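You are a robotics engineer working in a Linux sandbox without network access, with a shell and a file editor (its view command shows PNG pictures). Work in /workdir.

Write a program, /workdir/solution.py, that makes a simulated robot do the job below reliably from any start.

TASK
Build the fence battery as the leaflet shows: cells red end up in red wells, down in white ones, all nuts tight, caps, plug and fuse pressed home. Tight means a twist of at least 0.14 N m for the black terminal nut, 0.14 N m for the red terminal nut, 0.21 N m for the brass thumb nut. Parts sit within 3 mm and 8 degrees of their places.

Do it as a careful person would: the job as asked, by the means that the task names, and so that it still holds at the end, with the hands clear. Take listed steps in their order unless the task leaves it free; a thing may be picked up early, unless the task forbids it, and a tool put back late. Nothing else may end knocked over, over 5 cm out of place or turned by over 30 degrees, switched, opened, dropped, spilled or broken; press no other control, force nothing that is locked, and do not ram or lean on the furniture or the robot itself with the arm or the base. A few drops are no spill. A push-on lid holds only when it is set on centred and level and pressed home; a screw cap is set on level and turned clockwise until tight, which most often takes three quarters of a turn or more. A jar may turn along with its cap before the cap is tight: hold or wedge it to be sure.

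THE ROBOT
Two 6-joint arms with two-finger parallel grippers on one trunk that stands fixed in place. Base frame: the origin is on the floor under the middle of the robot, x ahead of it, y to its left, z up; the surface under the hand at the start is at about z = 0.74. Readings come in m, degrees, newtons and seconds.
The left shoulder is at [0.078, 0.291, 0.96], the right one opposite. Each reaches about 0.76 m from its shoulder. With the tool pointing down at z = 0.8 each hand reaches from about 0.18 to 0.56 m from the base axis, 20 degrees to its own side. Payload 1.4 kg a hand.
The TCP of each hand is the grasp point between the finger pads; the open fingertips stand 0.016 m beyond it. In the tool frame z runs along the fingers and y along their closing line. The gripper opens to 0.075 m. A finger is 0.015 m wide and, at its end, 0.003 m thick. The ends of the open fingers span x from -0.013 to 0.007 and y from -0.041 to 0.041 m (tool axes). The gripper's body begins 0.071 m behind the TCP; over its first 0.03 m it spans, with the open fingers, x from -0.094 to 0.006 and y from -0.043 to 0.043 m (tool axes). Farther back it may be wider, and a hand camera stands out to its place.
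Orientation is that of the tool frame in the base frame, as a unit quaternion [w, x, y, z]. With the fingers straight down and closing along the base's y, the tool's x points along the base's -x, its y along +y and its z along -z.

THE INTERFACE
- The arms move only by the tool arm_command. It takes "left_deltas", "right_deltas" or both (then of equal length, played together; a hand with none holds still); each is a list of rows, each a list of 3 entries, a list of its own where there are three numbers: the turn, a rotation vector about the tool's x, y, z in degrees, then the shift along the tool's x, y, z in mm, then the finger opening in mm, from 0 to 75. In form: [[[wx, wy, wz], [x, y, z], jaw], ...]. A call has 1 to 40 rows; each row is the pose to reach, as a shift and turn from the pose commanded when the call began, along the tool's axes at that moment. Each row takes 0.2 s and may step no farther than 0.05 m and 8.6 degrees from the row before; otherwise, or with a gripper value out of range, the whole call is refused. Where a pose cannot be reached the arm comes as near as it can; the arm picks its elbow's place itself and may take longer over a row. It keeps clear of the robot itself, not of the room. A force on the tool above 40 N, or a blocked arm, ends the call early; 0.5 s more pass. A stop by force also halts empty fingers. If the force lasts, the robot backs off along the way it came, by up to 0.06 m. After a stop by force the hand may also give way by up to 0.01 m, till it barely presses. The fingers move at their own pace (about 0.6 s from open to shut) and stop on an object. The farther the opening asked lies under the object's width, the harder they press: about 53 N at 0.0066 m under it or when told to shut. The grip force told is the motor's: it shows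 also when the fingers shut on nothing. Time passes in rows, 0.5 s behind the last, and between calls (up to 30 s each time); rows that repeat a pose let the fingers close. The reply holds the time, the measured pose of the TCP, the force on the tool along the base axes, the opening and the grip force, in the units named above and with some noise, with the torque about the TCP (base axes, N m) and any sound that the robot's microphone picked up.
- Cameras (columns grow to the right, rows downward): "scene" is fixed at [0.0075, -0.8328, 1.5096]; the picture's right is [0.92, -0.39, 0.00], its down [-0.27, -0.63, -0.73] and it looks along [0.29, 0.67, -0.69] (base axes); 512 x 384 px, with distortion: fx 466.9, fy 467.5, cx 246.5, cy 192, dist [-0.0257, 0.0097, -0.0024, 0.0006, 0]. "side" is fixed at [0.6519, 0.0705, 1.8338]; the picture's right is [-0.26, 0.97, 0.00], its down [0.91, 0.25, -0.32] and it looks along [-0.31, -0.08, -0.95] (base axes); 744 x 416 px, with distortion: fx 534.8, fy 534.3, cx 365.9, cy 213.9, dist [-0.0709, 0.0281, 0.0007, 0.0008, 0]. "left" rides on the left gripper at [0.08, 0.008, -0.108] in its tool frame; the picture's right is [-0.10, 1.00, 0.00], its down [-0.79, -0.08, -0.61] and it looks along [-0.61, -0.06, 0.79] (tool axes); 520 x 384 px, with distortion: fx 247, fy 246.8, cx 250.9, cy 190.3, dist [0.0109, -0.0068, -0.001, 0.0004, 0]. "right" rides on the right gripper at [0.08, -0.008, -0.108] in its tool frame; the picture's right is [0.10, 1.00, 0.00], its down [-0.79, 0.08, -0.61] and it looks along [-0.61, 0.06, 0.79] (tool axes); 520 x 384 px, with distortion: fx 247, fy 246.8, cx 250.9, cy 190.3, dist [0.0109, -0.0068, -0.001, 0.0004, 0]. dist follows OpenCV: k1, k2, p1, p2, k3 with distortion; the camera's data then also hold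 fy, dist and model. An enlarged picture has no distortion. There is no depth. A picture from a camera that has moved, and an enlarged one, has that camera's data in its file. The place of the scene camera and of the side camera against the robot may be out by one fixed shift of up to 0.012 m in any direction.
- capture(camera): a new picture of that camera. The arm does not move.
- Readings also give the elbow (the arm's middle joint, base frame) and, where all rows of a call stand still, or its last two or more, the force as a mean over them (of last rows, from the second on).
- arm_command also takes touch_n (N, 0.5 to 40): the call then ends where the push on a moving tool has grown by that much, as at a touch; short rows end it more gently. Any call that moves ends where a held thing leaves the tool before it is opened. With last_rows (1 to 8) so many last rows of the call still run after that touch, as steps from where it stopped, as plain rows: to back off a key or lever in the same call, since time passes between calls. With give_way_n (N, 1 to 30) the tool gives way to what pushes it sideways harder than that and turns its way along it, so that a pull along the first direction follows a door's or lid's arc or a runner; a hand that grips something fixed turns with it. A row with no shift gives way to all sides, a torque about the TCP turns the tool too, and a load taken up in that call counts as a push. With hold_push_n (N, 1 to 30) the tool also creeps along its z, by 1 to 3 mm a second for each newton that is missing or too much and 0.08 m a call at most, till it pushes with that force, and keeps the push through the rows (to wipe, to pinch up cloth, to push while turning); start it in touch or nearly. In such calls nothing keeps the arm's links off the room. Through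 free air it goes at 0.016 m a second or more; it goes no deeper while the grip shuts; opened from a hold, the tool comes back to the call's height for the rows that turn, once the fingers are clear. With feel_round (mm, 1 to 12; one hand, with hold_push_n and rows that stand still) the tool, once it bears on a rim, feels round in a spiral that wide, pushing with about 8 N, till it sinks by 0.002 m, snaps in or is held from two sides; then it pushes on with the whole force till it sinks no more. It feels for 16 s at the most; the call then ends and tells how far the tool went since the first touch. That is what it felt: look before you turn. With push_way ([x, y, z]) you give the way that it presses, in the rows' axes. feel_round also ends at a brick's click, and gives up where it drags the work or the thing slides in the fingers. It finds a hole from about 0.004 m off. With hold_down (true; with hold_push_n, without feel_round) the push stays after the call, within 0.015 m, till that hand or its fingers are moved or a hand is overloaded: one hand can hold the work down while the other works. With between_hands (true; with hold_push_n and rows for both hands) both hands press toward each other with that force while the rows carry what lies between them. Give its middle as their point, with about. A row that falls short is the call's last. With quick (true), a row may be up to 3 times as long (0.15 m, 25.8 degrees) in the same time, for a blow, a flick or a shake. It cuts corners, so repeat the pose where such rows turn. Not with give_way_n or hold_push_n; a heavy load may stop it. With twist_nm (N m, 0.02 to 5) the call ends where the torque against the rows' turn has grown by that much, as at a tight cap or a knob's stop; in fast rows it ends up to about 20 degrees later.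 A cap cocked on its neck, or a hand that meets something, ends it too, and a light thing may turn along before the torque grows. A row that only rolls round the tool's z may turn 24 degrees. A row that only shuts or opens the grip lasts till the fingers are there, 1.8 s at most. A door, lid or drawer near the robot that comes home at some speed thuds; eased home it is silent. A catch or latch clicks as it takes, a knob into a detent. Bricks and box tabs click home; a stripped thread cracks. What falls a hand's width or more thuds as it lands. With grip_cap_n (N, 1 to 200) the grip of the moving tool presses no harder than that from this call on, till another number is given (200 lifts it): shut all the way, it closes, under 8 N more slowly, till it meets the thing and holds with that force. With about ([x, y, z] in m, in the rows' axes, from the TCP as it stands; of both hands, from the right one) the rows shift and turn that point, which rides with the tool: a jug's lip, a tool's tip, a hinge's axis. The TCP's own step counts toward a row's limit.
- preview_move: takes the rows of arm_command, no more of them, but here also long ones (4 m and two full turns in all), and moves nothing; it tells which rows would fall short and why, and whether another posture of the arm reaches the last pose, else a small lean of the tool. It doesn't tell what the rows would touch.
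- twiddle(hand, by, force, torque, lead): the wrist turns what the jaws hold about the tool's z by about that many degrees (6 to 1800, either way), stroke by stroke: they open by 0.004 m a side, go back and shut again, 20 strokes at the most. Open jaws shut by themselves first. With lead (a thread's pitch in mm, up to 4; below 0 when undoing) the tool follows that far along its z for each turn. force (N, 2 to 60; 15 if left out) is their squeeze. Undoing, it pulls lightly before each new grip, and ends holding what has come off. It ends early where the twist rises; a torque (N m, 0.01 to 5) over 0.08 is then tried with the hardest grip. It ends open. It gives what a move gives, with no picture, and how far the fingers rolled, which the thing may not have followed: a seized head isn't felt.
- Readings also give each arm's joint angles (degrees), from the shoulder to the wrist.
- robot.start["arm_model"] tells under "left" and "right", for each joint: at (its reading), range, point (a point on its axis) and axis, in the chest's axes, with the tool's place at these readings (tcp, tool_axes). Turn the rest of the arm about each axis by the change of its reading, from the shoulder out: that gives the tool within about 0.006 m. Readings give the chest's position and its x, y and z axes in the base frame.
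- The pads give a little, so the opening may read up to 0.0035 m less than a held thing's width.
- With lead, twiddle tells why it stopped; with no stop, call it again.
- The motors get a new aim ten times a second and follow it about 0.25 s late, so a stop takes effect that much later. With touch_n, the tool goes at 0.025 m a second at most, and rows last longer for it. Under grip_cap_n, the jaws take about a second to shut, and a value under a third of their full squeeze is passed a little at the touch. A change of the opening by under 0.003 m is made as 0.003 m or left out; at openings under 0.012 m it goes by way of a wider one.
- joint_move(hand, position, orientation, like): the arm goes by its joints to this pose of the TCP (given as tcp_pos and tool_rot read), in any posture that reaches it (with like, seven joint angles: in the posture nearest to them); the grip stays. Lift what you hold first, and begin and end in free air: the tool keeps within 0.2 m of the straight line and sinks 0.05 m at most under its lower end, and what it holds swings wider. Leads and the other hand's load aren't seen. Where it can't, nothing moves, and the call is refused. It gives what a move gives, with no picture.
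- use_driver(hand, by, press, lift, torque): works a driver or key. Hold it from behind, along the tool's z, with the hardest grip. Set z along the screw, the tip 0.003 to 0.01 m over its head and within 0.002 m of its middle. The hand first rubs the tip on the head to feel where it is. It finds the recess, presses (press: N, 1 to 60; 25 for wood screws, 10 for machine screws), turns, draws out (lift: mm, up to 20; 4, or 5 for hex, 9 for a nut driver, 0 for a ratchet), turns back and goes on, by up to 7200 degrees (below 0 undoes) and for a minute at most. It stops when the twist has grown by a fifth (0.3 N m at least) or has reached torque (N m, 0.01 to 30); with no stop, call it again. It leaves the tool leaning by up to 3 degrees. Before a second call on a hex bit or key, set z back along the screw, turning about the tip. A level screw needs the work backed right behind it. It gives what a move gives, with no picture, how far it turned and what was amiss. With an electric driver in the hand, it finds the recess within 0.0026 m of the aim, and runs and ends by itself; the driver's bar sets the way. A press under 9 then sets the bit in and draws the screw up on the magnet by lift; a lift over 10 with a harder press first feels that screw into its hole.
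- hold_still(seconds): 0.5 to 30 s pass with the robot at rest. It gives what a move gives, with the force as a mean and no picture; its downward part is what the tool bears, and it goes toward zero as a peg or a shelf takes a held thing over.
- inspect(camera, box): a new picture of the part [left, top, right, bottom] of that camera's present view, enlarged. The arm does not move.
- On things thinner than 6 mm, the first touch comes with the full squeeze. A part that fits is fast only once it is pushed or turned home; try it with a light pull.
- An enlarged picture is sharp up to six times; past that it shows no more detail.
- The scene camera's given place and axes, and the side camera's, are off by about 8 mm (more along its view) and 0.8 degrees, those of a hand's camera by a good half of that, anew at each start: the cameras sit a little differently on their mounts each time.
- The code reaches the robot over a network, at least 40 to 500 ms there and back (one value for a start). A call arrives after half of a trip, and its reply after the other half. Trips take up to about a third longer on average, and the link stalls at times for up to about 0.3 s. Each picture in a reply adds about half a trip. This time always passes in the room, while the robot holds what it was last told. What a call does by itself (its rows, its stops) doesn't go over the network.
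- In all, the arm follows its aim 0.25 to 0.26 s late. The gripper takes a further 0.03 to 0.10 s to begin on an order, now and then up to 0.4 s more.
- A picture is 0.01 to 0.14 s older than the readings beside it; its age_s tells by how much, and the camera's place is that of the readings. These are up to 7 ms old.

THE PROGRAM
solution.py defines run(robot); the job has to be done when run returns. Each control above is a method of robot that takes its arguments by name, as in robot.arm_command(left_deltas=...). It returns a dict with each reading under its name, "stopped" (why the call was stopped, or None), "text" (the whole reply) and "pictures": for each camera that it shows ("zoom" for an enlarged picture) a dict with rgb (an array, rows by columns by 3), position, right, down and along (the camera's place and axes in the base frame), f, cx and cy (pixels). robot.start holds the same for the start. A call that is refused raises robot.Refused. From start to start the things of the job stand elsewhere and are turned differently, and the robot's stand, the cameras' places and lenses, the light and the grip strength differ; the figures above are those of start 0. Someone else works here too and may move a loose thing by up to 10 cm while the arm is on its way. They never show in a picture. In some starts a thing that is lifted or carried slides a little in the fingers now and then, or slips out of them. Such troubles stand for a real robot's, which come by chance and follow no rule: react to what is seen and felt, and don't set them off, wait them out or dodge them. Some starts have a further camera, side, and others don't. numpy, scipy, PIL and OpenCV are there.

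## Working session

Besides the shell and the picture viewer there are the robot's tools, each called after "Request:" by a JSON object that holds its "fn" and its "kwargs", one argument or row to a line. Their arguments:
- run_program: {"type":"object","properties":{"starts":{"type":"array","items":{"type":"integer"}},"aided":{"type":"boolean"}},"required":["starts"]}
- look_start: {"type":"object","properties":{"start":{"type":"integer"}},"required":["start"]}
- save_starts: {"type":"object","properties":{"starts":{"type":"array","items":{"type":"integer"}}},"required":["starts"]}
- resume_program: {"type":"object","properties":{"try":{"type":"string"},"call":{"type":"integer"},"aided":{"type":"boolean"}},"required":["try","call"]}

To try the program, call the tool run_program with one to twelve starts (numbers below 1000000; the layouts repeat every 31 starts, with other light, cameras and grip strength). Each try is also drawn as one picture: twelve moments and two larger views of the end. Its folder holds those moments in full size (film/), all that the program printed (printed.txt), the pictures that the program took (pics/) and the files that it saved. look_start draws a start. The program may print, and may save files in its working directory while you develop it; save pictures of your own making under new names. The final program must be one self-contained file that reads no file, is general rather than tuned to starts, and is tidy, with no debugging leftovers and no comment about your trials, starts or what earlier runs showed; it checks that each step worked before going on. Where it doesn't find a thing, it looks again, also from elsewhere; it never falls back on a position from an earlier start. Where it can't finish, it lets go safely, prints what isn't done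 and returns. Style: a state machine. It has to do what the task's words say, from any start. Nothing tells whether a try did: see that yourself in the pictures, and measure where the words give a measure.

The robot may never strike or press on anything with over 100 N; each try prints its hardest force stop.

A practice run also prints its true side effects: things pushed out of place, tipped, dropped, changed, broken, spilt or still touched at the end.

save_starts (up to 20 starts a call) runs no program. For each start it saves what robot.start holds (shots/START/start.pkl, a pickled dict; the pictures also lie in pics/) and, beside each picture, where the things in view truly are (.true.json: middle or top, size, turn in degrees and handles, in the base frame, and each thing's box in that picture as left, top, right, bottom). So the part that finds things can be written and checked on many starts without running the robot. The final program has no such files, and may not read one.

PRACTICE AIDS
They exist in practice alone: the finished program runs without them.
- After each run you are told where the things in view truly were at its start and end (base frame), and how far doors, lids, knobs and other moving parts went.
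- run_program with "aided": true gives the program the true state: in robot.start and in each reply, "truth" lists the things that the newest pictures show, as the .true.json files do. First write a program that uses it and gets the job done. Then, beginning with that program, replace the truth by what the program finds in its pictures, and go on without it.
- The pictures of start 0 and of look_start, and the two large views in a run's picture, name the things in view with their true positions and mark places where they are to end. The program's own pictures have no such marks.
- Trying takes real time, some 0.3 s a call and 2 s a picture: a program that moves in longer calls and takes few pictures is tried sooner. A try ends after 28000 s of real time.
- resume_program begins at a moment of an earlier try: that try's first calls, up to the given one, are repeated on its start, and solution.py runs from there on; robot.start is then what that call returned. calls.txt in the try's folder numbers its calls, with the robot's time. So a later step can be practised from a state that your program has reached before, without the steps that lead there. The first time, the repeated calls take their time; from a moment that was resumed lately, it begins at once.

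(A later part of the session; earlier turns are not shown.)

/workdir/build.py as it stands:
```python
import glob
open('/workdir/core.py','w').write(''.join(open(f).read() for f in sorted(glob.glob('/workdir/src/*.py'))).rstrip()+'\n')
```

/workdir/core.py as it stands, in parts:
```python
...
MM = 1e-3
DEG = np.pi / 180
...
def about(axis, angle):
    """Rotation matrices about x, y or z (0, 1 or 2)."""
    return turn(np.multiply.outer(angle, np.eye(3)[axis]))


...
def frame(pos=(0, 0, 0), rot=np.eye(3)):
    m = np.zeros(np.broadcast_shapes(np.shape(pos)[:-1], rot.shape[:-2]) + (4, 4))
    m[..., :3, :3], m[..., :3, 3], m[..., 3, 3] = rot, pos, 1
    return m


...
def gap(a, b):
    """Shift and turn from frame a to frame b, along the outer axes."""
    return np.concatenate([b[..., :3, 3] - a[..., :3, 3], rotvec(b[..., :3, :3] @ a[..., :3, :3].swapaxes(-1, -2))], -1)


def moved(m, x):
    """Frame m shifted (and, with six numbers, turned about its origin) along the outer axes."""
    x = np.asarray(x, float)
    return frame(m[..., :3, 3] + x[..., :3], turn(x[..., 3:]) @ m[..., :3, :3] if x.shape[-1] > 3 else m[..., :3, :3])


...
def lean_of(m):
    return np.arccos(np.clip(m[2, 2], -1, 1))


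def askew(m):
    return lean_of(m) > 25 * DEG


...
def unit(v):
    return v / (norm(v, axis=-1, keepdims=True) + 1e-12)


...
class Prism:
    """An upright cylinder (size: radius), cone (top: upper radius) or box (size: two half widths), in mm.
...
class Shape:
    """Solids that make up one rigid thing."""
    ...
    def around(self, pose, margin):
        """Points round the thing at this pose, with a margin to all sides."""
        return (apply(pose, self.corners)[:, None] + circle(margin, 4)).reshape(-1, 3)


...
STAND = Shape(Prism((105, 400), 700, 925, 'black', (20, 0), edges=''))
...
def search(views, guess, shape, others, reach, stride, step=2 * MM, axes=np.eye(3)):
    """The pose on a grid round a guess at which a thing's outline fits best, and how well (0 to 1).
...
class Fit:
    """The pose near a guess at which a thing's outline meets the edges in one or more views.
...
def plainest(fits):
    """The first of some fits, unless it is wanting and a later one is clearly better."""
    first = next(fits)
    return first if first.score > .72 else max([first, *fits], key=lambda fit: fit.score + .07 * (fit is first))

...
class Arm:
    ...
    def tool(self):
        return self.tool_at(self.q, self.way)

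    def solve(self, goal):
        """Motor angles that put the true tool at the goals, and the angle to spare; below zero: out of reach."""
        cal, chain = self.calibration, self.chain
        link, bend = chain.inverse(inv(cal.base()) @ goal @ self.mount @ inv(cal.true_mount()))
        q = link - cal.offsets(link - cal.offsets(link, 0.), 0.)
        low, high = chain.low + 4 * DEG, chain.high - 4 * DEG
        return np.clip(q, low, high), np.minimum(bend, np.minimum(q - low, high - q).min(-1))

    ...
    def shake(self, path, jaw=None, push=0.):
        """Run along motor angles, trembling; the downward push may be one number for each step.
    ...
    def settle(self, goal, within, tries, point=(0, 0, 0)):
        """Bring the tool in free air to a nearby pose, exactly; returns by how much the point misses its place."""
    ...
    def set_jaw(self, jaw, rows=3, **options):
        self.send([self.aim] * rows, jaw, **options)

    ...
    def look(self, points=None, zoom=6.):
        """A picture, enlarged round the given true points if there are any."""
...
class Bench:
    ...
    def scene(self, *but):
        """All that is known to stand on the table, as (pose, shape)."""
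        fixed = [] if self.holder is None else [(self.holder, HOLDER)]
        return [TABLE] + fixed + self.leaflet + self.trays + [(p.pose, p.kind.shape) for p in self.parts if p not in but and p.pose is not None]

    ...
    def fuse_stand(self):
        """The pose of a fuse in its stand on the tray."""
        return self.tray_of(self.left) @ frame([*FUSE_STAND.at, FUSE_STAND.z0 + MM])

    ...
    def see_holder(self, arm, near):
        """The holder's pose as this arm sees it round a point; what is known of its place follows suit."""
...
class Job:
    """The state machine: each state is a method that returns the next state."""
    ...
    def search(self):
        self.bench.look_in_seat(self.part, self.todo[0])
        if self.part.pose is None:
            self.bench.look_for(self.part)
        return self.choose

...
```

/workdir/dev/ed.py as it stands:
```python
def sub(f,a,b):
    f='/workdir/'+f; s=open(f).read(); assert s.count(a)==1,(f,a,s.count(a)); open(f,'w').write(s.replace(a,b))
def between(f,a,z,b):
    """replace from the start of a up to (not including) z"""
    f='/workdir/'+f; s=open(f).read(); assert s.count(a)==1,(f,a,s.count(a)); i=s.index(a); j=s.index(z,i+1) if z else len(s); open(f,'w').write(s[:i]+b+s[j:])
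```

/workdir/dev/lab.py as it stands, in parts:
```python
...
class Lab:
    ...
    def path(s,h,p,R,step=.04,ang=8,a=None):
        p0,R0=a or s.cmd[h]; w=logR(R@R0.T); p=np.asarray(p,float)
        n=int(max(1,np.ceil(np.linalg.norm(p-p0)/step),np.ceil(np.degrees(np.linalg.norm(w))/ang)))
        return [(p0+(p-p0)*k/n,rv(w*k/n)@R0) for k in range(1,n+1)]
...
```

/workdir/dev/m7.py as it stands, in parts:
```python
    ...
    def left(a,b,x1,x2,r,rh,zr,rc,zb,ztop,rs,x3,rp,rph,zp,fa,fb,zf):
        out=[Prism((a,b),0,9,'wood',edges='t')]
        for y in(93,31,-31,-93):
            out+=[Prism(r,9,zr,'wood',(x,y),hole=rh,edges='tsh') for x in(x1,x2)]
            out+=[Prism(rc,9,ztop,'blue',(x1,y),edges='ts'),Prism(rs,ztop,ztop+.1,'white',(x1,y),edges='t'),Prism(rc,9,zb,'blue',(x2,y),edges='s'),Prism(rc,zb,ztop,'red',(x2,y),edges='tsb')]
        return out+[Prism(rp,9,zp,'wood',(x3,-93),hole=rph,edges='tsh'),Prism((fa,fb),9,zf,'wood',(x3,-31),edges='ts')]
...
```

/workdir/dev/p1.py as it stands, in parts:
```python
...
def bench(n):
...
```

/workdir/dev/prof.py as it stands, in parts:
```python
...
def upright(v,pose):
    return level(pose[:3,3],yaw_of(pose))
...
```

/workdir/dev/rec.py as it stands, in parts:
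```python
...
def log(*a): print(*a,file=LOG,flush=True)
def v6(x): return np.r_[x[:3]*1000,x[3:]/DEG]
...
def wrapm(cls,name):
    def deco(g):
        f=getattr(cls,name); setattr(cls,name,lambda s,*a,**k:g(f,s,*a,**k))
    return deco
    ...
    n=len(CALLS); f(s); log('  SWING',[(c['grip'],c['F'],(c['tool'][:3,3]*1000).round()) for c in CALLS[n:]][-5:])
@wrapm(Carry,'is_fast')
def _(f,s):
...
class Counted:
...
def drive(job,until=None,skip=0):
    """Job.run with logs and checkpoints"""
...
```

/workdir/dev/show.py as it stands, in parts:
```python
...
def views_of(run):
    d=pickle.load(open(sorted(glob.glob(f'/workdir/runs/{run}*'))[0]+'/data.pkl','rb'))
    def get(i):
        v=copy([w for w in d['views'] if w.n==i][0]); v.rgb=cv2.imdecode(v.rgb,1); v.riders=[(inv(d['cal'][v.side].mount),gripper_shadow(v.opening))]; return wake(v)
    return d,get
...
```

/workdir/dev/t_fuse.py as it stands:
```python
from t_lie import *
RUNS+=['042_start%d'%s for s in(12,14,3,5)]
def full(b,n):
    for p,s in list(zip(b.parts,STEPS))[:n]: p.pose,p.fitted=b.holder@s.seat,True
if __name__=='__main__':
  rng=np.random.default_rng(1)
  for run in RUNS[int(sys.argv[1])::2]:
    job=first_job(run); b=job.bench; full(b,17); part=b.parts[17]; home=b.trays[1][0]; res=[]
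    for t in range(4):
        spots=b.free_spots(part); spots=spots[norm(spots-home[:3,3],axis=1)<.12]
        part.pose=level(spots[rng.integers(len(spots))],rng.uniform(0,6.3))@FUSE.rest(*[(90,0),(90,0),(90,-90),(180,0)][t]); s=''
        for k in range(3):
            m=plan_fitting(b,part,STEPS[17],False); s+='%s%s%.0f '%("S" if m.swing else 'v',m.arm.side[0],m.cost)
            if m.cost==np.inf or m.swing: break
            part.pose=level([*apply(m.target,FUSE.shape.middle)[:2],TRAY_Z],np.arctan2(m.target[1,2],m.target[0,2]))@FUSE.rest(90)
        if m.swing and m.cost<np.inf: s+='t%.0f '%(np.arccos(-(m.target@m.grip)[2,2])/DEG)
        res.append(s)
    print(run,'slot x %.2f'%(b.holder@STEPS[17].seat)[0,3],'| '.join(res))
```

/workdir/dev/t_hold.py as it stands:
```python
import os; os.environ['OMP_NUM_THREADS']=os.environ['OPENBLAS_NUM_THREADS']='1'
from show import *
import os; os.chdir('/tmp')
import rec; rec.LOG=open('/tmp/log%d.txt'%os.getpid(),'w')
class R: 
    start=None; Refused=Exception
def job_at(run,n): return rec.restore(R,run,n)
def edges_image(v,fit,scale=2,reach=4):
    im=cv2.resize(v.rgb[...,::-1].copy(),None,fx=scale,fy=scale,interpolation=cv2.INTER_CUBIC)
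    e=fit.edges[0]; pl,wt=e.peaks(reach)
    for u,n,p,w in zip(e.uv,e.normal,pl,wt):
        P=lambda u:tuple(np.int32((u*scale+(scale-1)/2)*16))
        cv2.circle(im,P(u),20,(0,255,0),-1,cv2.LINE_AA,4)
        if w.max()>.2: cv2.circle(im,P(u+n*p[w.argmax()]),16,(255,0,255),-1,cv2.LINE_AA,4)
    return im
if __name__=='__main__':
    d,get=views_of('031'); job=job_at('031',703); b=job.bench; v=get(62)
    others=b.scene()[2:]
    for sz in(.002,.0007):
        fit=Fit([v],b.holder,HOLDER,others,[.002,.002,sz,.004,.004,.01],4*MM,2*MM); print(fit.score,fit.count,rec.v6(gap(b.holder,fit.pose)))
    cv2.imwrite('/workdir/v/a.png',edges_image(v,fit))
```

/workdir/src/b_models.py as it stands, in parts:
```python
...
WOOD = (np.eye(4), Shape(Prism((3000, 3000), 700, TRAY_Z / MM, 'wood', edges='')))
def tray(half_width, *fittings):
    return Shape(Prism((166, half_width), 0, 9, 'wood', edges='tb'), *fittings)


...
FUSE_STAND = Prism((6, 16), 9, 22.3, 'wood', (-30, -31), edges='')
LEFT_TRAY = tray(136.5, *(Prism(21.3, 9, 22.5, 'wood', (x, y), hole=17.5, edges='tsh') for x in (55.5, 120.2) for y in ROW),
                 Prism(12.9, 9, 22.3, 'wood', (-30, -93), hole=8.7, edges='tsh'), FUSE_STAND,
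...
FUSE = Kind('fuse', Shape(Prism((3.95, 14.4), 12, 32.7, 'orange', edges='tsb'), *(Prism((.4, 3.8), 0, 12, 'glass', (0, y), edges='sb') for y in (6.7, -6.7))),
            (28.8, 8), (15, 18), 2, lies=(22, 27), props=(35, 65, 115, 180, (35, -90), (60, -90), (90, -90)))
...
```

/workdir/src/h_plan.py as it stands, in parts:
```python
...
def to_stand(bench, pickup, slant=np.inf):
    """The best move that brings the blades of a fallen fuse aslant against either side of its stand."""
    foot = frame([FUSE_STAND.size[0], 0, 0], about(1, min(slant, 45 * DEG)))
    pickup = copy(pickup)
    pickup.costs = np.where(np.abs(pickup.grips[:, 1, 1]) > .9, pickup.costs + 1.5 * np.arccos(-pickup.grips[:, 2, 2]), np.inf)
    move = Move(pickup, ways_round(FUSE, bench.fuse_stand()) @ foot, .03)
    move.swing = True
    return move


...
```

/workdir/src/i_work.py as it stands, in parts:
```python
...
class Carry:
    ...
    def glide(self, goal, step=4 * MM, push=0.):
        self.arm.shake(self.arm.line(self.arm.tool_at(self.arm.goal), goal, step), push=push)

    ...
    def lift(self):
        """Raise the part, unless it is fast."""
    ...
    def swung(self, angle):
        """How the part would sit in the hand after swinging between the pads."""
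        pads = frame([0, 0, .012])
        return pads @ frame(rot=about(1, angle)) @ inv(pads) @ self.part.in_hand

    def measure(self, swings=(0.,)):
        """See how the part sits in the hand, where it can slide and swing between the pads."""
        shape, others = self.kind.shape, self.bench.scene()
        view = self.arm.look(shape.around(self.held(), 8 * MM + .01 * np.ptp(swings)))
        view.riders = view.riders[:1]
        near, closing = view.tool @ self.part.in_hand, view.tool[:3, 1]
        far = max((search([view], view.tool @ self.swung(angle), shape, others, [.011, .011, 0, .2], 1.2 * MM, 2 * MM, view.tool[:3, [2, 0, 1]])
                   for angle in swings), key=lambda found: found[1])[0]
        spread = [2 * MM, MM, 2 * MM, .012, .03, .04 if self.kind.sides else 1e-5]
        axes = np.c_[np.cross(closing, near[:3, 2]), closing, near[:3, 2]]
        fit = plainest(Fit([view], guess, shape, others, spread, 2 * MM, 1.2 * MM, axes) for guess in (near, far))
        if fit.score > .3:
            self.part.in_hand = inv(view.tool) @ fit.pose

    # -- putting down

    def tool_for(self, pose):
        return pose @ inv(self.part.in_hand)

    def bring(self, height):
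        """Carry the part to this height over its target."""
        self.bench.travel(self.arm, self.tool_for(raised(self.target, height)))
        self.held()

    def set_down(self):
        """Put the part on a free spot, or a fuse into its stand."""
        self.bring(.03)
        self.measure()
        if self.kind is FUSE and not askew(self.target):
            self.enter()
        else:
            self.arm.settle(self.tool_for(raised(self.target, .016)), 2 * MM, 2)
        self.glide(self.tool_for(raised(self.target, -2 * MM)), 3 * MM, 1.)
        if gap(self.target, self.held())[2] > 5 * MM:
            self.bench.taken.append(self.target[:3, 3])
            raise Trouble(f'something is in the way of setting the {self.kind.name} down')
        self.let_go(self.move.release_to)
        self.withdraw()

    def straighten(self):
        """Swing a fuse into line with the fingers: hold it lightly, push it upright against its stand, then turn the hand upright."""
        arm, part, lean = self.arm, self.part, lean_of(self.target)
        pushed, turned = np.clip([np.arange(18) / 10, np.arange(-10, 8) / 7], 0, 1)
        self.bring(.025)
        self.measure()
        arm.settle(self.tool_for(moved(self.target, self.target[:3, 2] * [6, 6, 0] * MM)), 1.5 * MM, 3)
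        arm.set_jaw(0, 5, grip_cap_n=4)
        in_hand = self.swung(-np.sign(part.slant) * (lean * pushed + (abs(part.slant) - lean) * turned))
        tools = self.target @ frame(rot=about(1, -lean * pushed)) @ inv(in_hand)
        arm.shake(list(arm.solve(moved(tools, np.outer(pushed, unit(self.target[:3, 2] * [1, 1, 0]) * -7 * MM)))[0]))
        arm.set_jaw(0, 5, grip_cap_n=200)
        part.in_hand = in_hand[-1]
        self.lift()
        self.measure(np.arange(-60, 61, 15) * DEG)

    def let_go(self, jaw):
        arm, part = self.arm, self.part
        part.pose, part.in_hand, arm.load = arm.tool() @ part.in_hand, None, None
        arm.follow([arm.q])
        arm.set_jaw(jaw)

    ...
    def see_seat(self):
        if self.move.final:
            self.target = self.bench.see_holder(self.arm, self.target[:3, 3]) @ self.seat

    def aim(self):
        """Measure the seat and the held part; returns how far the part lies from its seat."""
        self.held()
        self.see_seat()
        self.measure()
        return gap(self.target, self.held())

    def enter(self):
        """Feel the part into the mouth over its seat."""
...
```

```bash
cd /workdir/dev; python3 - <<'E'
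from ed import *
between('src/i_work.py','    def measure(self, swings=(0.,)):','    # -- putting down','''    def measure(self, swinging=False):
        """See how the part sits in the hand, where it can slide and swing between the pads; if it is swinging, by any angle."""
        shape, others, in_hand = self.kind.shape, self.bench.scene(), self.part.in_hand
        view = self.arm.look(shape.around(self.held(), (25 if swinging else 8) * MM))
        view.riders, closing = view.riders[:1], view.tool[:3, 1]

        def sought(guess):
            return search([view], view.tool @ guess, shape, others, [.011, .011, 0, .2], 1.2 * MM, 2 * MM, view.tool[:3, [2, 0, 1]])[0]

        def fitted(pose):
            return Fit([view], pose, shape, others, [2 * MM, MM, 2 * MM, .012, .03, .04 if self.kind.sides else 1e-5], 2 * MM, 1.2 * MM,
                       np.c_[np.cross(closing, pose[:3, 2]), closing, pose[:3, 2]])

        if swinging:
            fit = max(map(fitted, map(sought, self.swung(np.arange(0, 106, 15) * DEG - self.part.slant))), key=lambda f: f.score * f.count)
        else:
            fit = plainest(map(fitted, (view.tool @ in_hand, sought(in_hand))))
        if fit.score > .3:
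            self.part.in_hand = inv(view.tool) @ fit.pose

''')
between('src/i_work.py','    def straighten(self):','    def let_go(self, jaw):','''    def straighten(self):
        """Swing a fuse into line with the fingers: hold it lightly, push it upright against its stand, then turn the hand upright."""
        arm, part, lean, away = self.arm, self.part, lean_of(self.target), unit(self.target[:3, 2] * [1, 1, 0])
        pushed, turned = np.clip([np.arange(-2, 20) / 12, np.arange(-14, 8) / 7], 0, 1)
        self.bring(.025)
        self.measure(True)
        arm.settle(self.tool_for(moved(self.target, away * 9 * MM)), 1.5 * MM, 3)
        arm.set_jaw(0, 5, grip_cap_n=4)
        in_hand = self.swung(-lean * pushed - (part.slant - lean) * turned)
        tools = self.target @ frame(rot=about(1, -lean * pushed)) @ inv(in_hand)
        arm.shake(list(arm.solve(moved(tools, np.outer(pushed, away * -7 * MM)))[0]))
        arm.set_jaw(0, 5, grip_cap_n=200)
        part.in_hand = in_hand[-1]
        self.lift()
        self.measure(True)

''')
sub('src/i_work.py','''        if self.move.final:
            self.target = self.bench.see_holder(self.arm, self.target[:3, 3]) @ self.seat
''','''        """Measure where the target truly is: a seat on the holder, or the slit in the stand of the fuse."""
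        if self.move.final:
            self.target = self.bench.see_holder(self.arm, self.target[:3, 3]) @ self.seat
            return
        view = self.arm.look(SLIT.around(self.target, .012))
        guess = search([view], self.target, SLIT, [WOOD], [.008, .008, 0, 0], MM, MM)[0]
        fit = Fit([view], guess, SLIT, [WOOD], [MM, MM, 1e-5, 1e-5, 1e-5, .03], 1.5 * MM, MM)
        if fit.score * fit.count > 25:
            self.target = fit.pose
''')
sub('src/i_work.py','''        self.bring(.03)
        self.measure()
        if self.kind is FUSE and not askew(self.target):
            self.enter()
        else:
''','''        self.bring(.035)
        self.measure()
        if self.kind is FUSE and not askew(self.target):
            self.see_seat()
            self.enter()
        else:
''')
sub('src/i_work.py','self.bring(.035)','self.bring(.04 if self.kind is FUSE else .03)')
sub('src/b_models.py','''LEFT_TRAY = tray(''','''SLIT = Shape(Prism((2.1, 11.9), 10, 10.5, 'black', edges='t'))
LEFT_TRAY = tray(''')
sub('src/h_plan.py','''    """The best move that brings the blades of a fallen fuse aslant against either side of its stand."""
    foot = frame([FUSE_STAND.size[0], 0, 0], about(1, min(slant, 45 * DEG)))
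    pickup = copy(pickup)
    pickup.costs = np.where(np.abs(pickup.grips[:, 1, 1]) > .9, pickup.costs + 1.5 * np.arccos(-pickup.grips[:, 2, 2]), np.inf)
''','''    """The best move that brings the blades of a fallen fuse, held so that the camera sees them, aslant against its stand."""
    foot, grips = frame([FUSE_STAND.size[0], 0, 0], about(1, min(slant, 45 * DEG))), pickup.grips
    pickup = copy(pickup)
    pickup.costs = np.where((np.abs(grips[:, 1, 1]) > .9) & (grips[:, 2, 0] < 0), pickup.costs + 1.5 * np.arccos(-grips[:, 2, 2]), np.inf)
''')
E
cd ..; python3 build.py; cd dev;  python3 t_fuse.py 0 2>&1 | tail -14 | cut -c1-200; python3 - <<'E'
from t_hold import *
d,get=views_of('047_start7'); b=job_at('043_start7',194).bench; S=b.fuse_stand()
for i in (30,31,32,33,35,2):
    view=get(i)
    if i>=30:
        held=inv(view.tool)@view.drawn[0][0]; view.riders.append((inv(b.left.mount)@held,FUSE.shape))
    guess = search([view], S, SLIT, [WOOD], [.008, .008, 0, 0], MM, MM)[0]
    fit = Fit([view], guess, SLIT, [WOOD], [MM, MM, 1e-5, 1e-5, 1e-5, .03], 1.5 * MM, MM)
    print(i,'%.2f'%fit.score,fit.count,(gap(S,fit.pose)*[1e3,1e3,1e3,57,57,57]).round(1))
E
```

```text
038_start1 slot x 0.30 Sl3 t40 | Sr3 t55 | vl10 Sl3 t45 | vl14 Sl3 t15 
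038_start4 slot x 0.43 vl10 Sl3 t25 | vl10 Sl3 t25 | vl10 Sl3 t25 | vl13 Sl3 t25 
038_start13 slot x 0.28 Sl2 t25 | Sr4 t45 | vr11 Sl3 t40 | vl13 Sl3 t40 
038_start16 slot x 0.35 Sl2 t5 | Sl2 t10 | vl10 Sl3 t45 | vl12 Sl2 t15 
038_start21 slot x 0.43 Sl2 t20 | vl10 Sl2 t10 | vl10 Sl2 t10 | vl12 Sl2 t10 
040_start6 slot x 0.30 Sl3 t15 | Sl3 t40 | vr10 Sr4 t45 | vl13 Sl3 t25 
040_start10 slot x 0.32 Sl4 t30 | Sr4 t40 | vl10 Sl3 t15 | vl13 Sl2 t15 
042_start12 slot x 0.38 Sl3 t10 | Sl3 t30 | vl10 Sl3 t25 | vl12 Sl2 t10 
042_start3 slot x 0.44 Sl2 t25 | Sl2 t10 | vl10 Sl2 t10 | vl12 Sl2 t15 
30 0.85 31 [ 1.2 -4.7  0.  -0.   0.   0.4]
31 0.00 4 [ 6. -5.  0.  0.  0.  0.]
32 0.00 6 [ 1. -4.  0.  0.  0.  0.]
33 0.00 0 [0. 0. 0. 0. 0. 0.]
35 0.00 6 [0. 0. 0. 0. 0. 0.]
2 0.38 31 [ 2.1 -2.7  0.  -0.   0.  -0. ]
```

```bash
cd /workdir/dev; python3 - <<'E'
from ed import *
between('src/i_work.py','''        """Measure where the target truly is''','    def aim(self):','''        if self.move.final:
            self.target = self.bench.see_holder(self.arm, self.target[:3, 3]) @ self.seat

''')
sub('src/i_work.py','self.bring(.04 if self.kind is FUSE else .03)','self.bring(.03)')
sub('src/i_work.py','''            self.see_seat()
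            self.enter()
''','''            self.see_stand()
            self.enter()
''')
sub('src/i_work.py','''    def straighten(self):''','''    def see_stand(self):
        """Draw the fuse back from over its stand, and measure where the slit is."""
        self.glide(self.arm.tool() @ frame([-.016, 0, -.006]))
        view = self.arm.look(SLIT.around(self.target, .012))
        guess = search([view], self.target, SLIT, [WOOD], [.008, .008, 0, 0], MM, MM)[0]
        fit = Fit([view], guess, SLIT, [WOOD], [MM, MM, 1e-5, 1e-5, 1e-5, .03], 1.5 * MM, MM)
        if fit.score > .5:
            self.target = fit.pose

    def straighten(self):''')
sub('dev/rec.py',"@wrapm(Carry,'is_fast')","""@wrapm(Carry,'see_stand')
def _(f,s):
    t=s.target; f(s); log('  STAND',VIEWS[-1].n,'%.2f n%d'%(G['fit'].score,G['fit'].count),v6(gap(t,s.target)))
@wrapm(Carry,'is_fast')""")
E
cd ..; python3 build.py; python3 -c "import core"
```

```text
(no output)
```

Request:
{"fn": "resume_program", "kwargs": {
  "try": "043_start7",
  "call": 194
}}

```text
start 7: the program ran to its end; ended at 553 s after 66 calls; force stops 0; side effects: none; picture: runs/048_start7/film.png
truly, at the start (base frame, m): cell holder middle [0.48, -0.177, 0.806], turned -88.0 degrees; lithium cell middle [0.595, 0.025, 0.784], turned -89.0 degrees; lithium cell middle [0.53, 0.024, 0.784], turned 91.0 degrees; lithium cell middle [0.594, 0.087, 0.784], turned -89.0 degrees; lithium cell middle [0.529, 0.086, 0.784], turned 91.0 degrees; lithium cell middle [0.594, 0.149, 0.784], turned -89.0 degrees; lithium cell middle [0.529, 0.148, 0.784], turned 91.0 degrees; lithium cell middle [0.593, 0.211, 0.784], turned -89.0 degrees; lithium cell middle [0.528, 0.21, 0.784], turned 91.0 degrees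; copper link plate middle [0.493, -0.42, 0.757], turned -90.0 degrees; copper link plate middle [0.493, -0.54, 0.757], turned -90.0 degrees; clear terminal guard middle [0.588, -0.48, 0.769], turned -90.0 degrees; black terminal nut middle [0.402, 0.239, 0.759], turned 5.0 degrees; red terminal nut middle [0.444, 0.148, 0.759], turned -89.0 degrees; brass thumb nut middle [0.413, -0.384, 0.756], turned -90.0 degrees; white stud cap middle [0.374, -0.527, 0.758], turned -44.0 degrees
truly, at the end (base frame, m): cell holder middle [0.48, -0.177, 0.806], turned -88.0 degrees; lithium cell middle [0.595, 0.025, 0.784], turned -89.0 degrees; lithium cell middle [0.53, 0.024, 0.784], turned 91.0 degrees; lithium cell middle [0.595, 0.087, 0.784], turned -89.0 degrees; lithium cell middle [0.53, 0.086, 0.784], turned 91.0 degrees; lithium cell middle [0.594, 0.149, 0.784], turned -89.0 degrees; lithium cell middle [0.529, 0.148, 0.784], turned 91.0 degrees; lithium cell middle [0.593, 0.211, 0.784], turned -89.0 degrees; lithium cell middle [0.528, 0.21, 0.784], turned 91.0 degrees; copper link plate middle [0.493, -0.42, 0.757], turned -90.0 degrees; copper link plate middle [0.493, -0.54, 0.757], turned -90.0 degrees; clear terminal guard middle [0.588, -0.48, 0.769], turned -90.0 degrees; black terminal nut middle [0.402, 0.239, 0.759], turned 5.0 degrees; red terminal nut middle [0.444, 0.148, 0.759], turned -89.0 degrees; brass thumb nut middle [0.413, -0.384, 0.756], turned -90.0 degrees; white stud cap middle [0.374, -0.527, 0.758], turned -44.0 degrees
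```

```bash
cd /workdir; grep -E "inhand|plan|TROUB|  !|AIM|RESTING|sight|STAND" runs/048_start7/log.txt | sed -e 's/array//g; s/  */ /g' | cut -c1-100 | head -40
```

```text
 plan fuse left via swing cost 1.7 tilt 25 open 48 rel 42 head 57>-1 sweep 0 hold 23.4
 inhand 0 0.57 0.40 n151 [ 6. 0.3 -10.9 0.2 26.2 0.2] y 0.3 open 28.1 slant 79
 inhand 1 0.27 0.25 n131 [ 3.4 0.1 7.6 0. 19.6 0.3] y 0.5 open 28.1 slant 20
 plan fuse left via cost 0.3 tilt 2 open 48 rel 42 head -1>-1 sweep 0 hold 26.3
 inhand 2 0.52 0.49 n113 [ 0.8 0.1 -0.8 0. 1.4 0.1] y 0.6 open 28.1 slant 21
 STAND 3 0.78 n31 [ 2.3 -4. 0. -0. 0. 0.2]
 inhand 4 0.49 0.48 n116 [ 0.1 -0.5 -0.1 -0.1 0.2 -0.1] y 0.1 open 28.1 slant 21
 AIM [-0.9 -1.9 19.2 -0.2 0.3 0. ] F [ 1. -1.3 0.7]
 inhand 5 0.48 0.75 n52 [-0.2 -0.3 0.1 -0.1 -0.4 -0. ] y -0.2 open 28.1 slant 21
 AIM [ 0.6 -1. -1.6 0.1 -0.4 -0. ] F [1. 0.4 1.4]
 plan fuse right final cost 0.6 tilt 20 open 28 rel 22 head 90>91 sweep 0 hold 17.4
 sight 6 0.59 (fit 0.60) [-0.6 1.3 2.5 -1. -0.4 -0.9]
 sight 7 0.34 (fit 0.49) [-3.3 3.5 1.2 0.9 0.6 0.5]
 inhand 8 0.52 0.30 n65 [0.6 0. 0.2 0.8 0.9 0.8] y 0.0 open 8.3 slant 21
 inhand 10 0.45 0.45 n81 [ 0.4 -0.2 -0.4 0.3 0.6 0.8] y -0.2 open 8.3 slant 21
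 AIM [ 1.7 0.5 33.4 -1.1 0.2 -1. ] F [ 3.3 1. -0.1]
 inhand 12 0.42 0.45 n79 [ 0.5 0. -0.5 -0. 0.2 0.1] y -0.2 open 8.3 slant 22
 AIM [ 1.8 -0.6 22.6 -0.5 -0.2 0. ] F [ 0.6 -0.3 -0.5]
 inhand 14 0.43 0.40 n60 [ 0.5 -0.4 -0.6 0.4 0.5 0.8] y -0.6 open 7.9 slant 22
 AIM [ 1.6 0.6 5.2 0. -0.1 -1. ] F [-0.6 -0.6 4.4]
 inhand 16 0.46 0.45 n60 [ 0.4 -0.2 -0.5 0.2 0.2 0.2] y -0.7 open 7.9 slant 22
 AIM [ 1.6 -0.1 5.1 -0.1 -0.3 -0.8] F [-0.3 -1.4 4. ]
 ! 250 535.6 None [('heard', 'snap')]
 inhand 18 0.52 0.52 n60 [ 0. -0.1 0. 0.2 0.2 0.2] y -0.8 open 7.9 slant 23
 AIM [ 1.6 -0.5 -0.4 -0.7 -0.2 -0.8] F [-1.6 1.2 3.7]
 sight 20 0.36 (fit 0.37) [ 0.1 -0.5 0. 0.1 -0.2 2. ]
 RESTING [ 0.1 -0.5 0.3 -0.3 -0.1 1. ]
```

```bash
cd /workdir; cp -r src bak/048; cat > solution.py <<'E'
import sys; sys.path[:0]=['/workdir/dev']
from rec import *
def run(robot):
    drive(Job(Counted(robot)),skip=5)
E
df -h /workdir | tail -1; du -sh runs
```

```text
/dev/vda        252G   47G   36G  57% /
45G	runs
```

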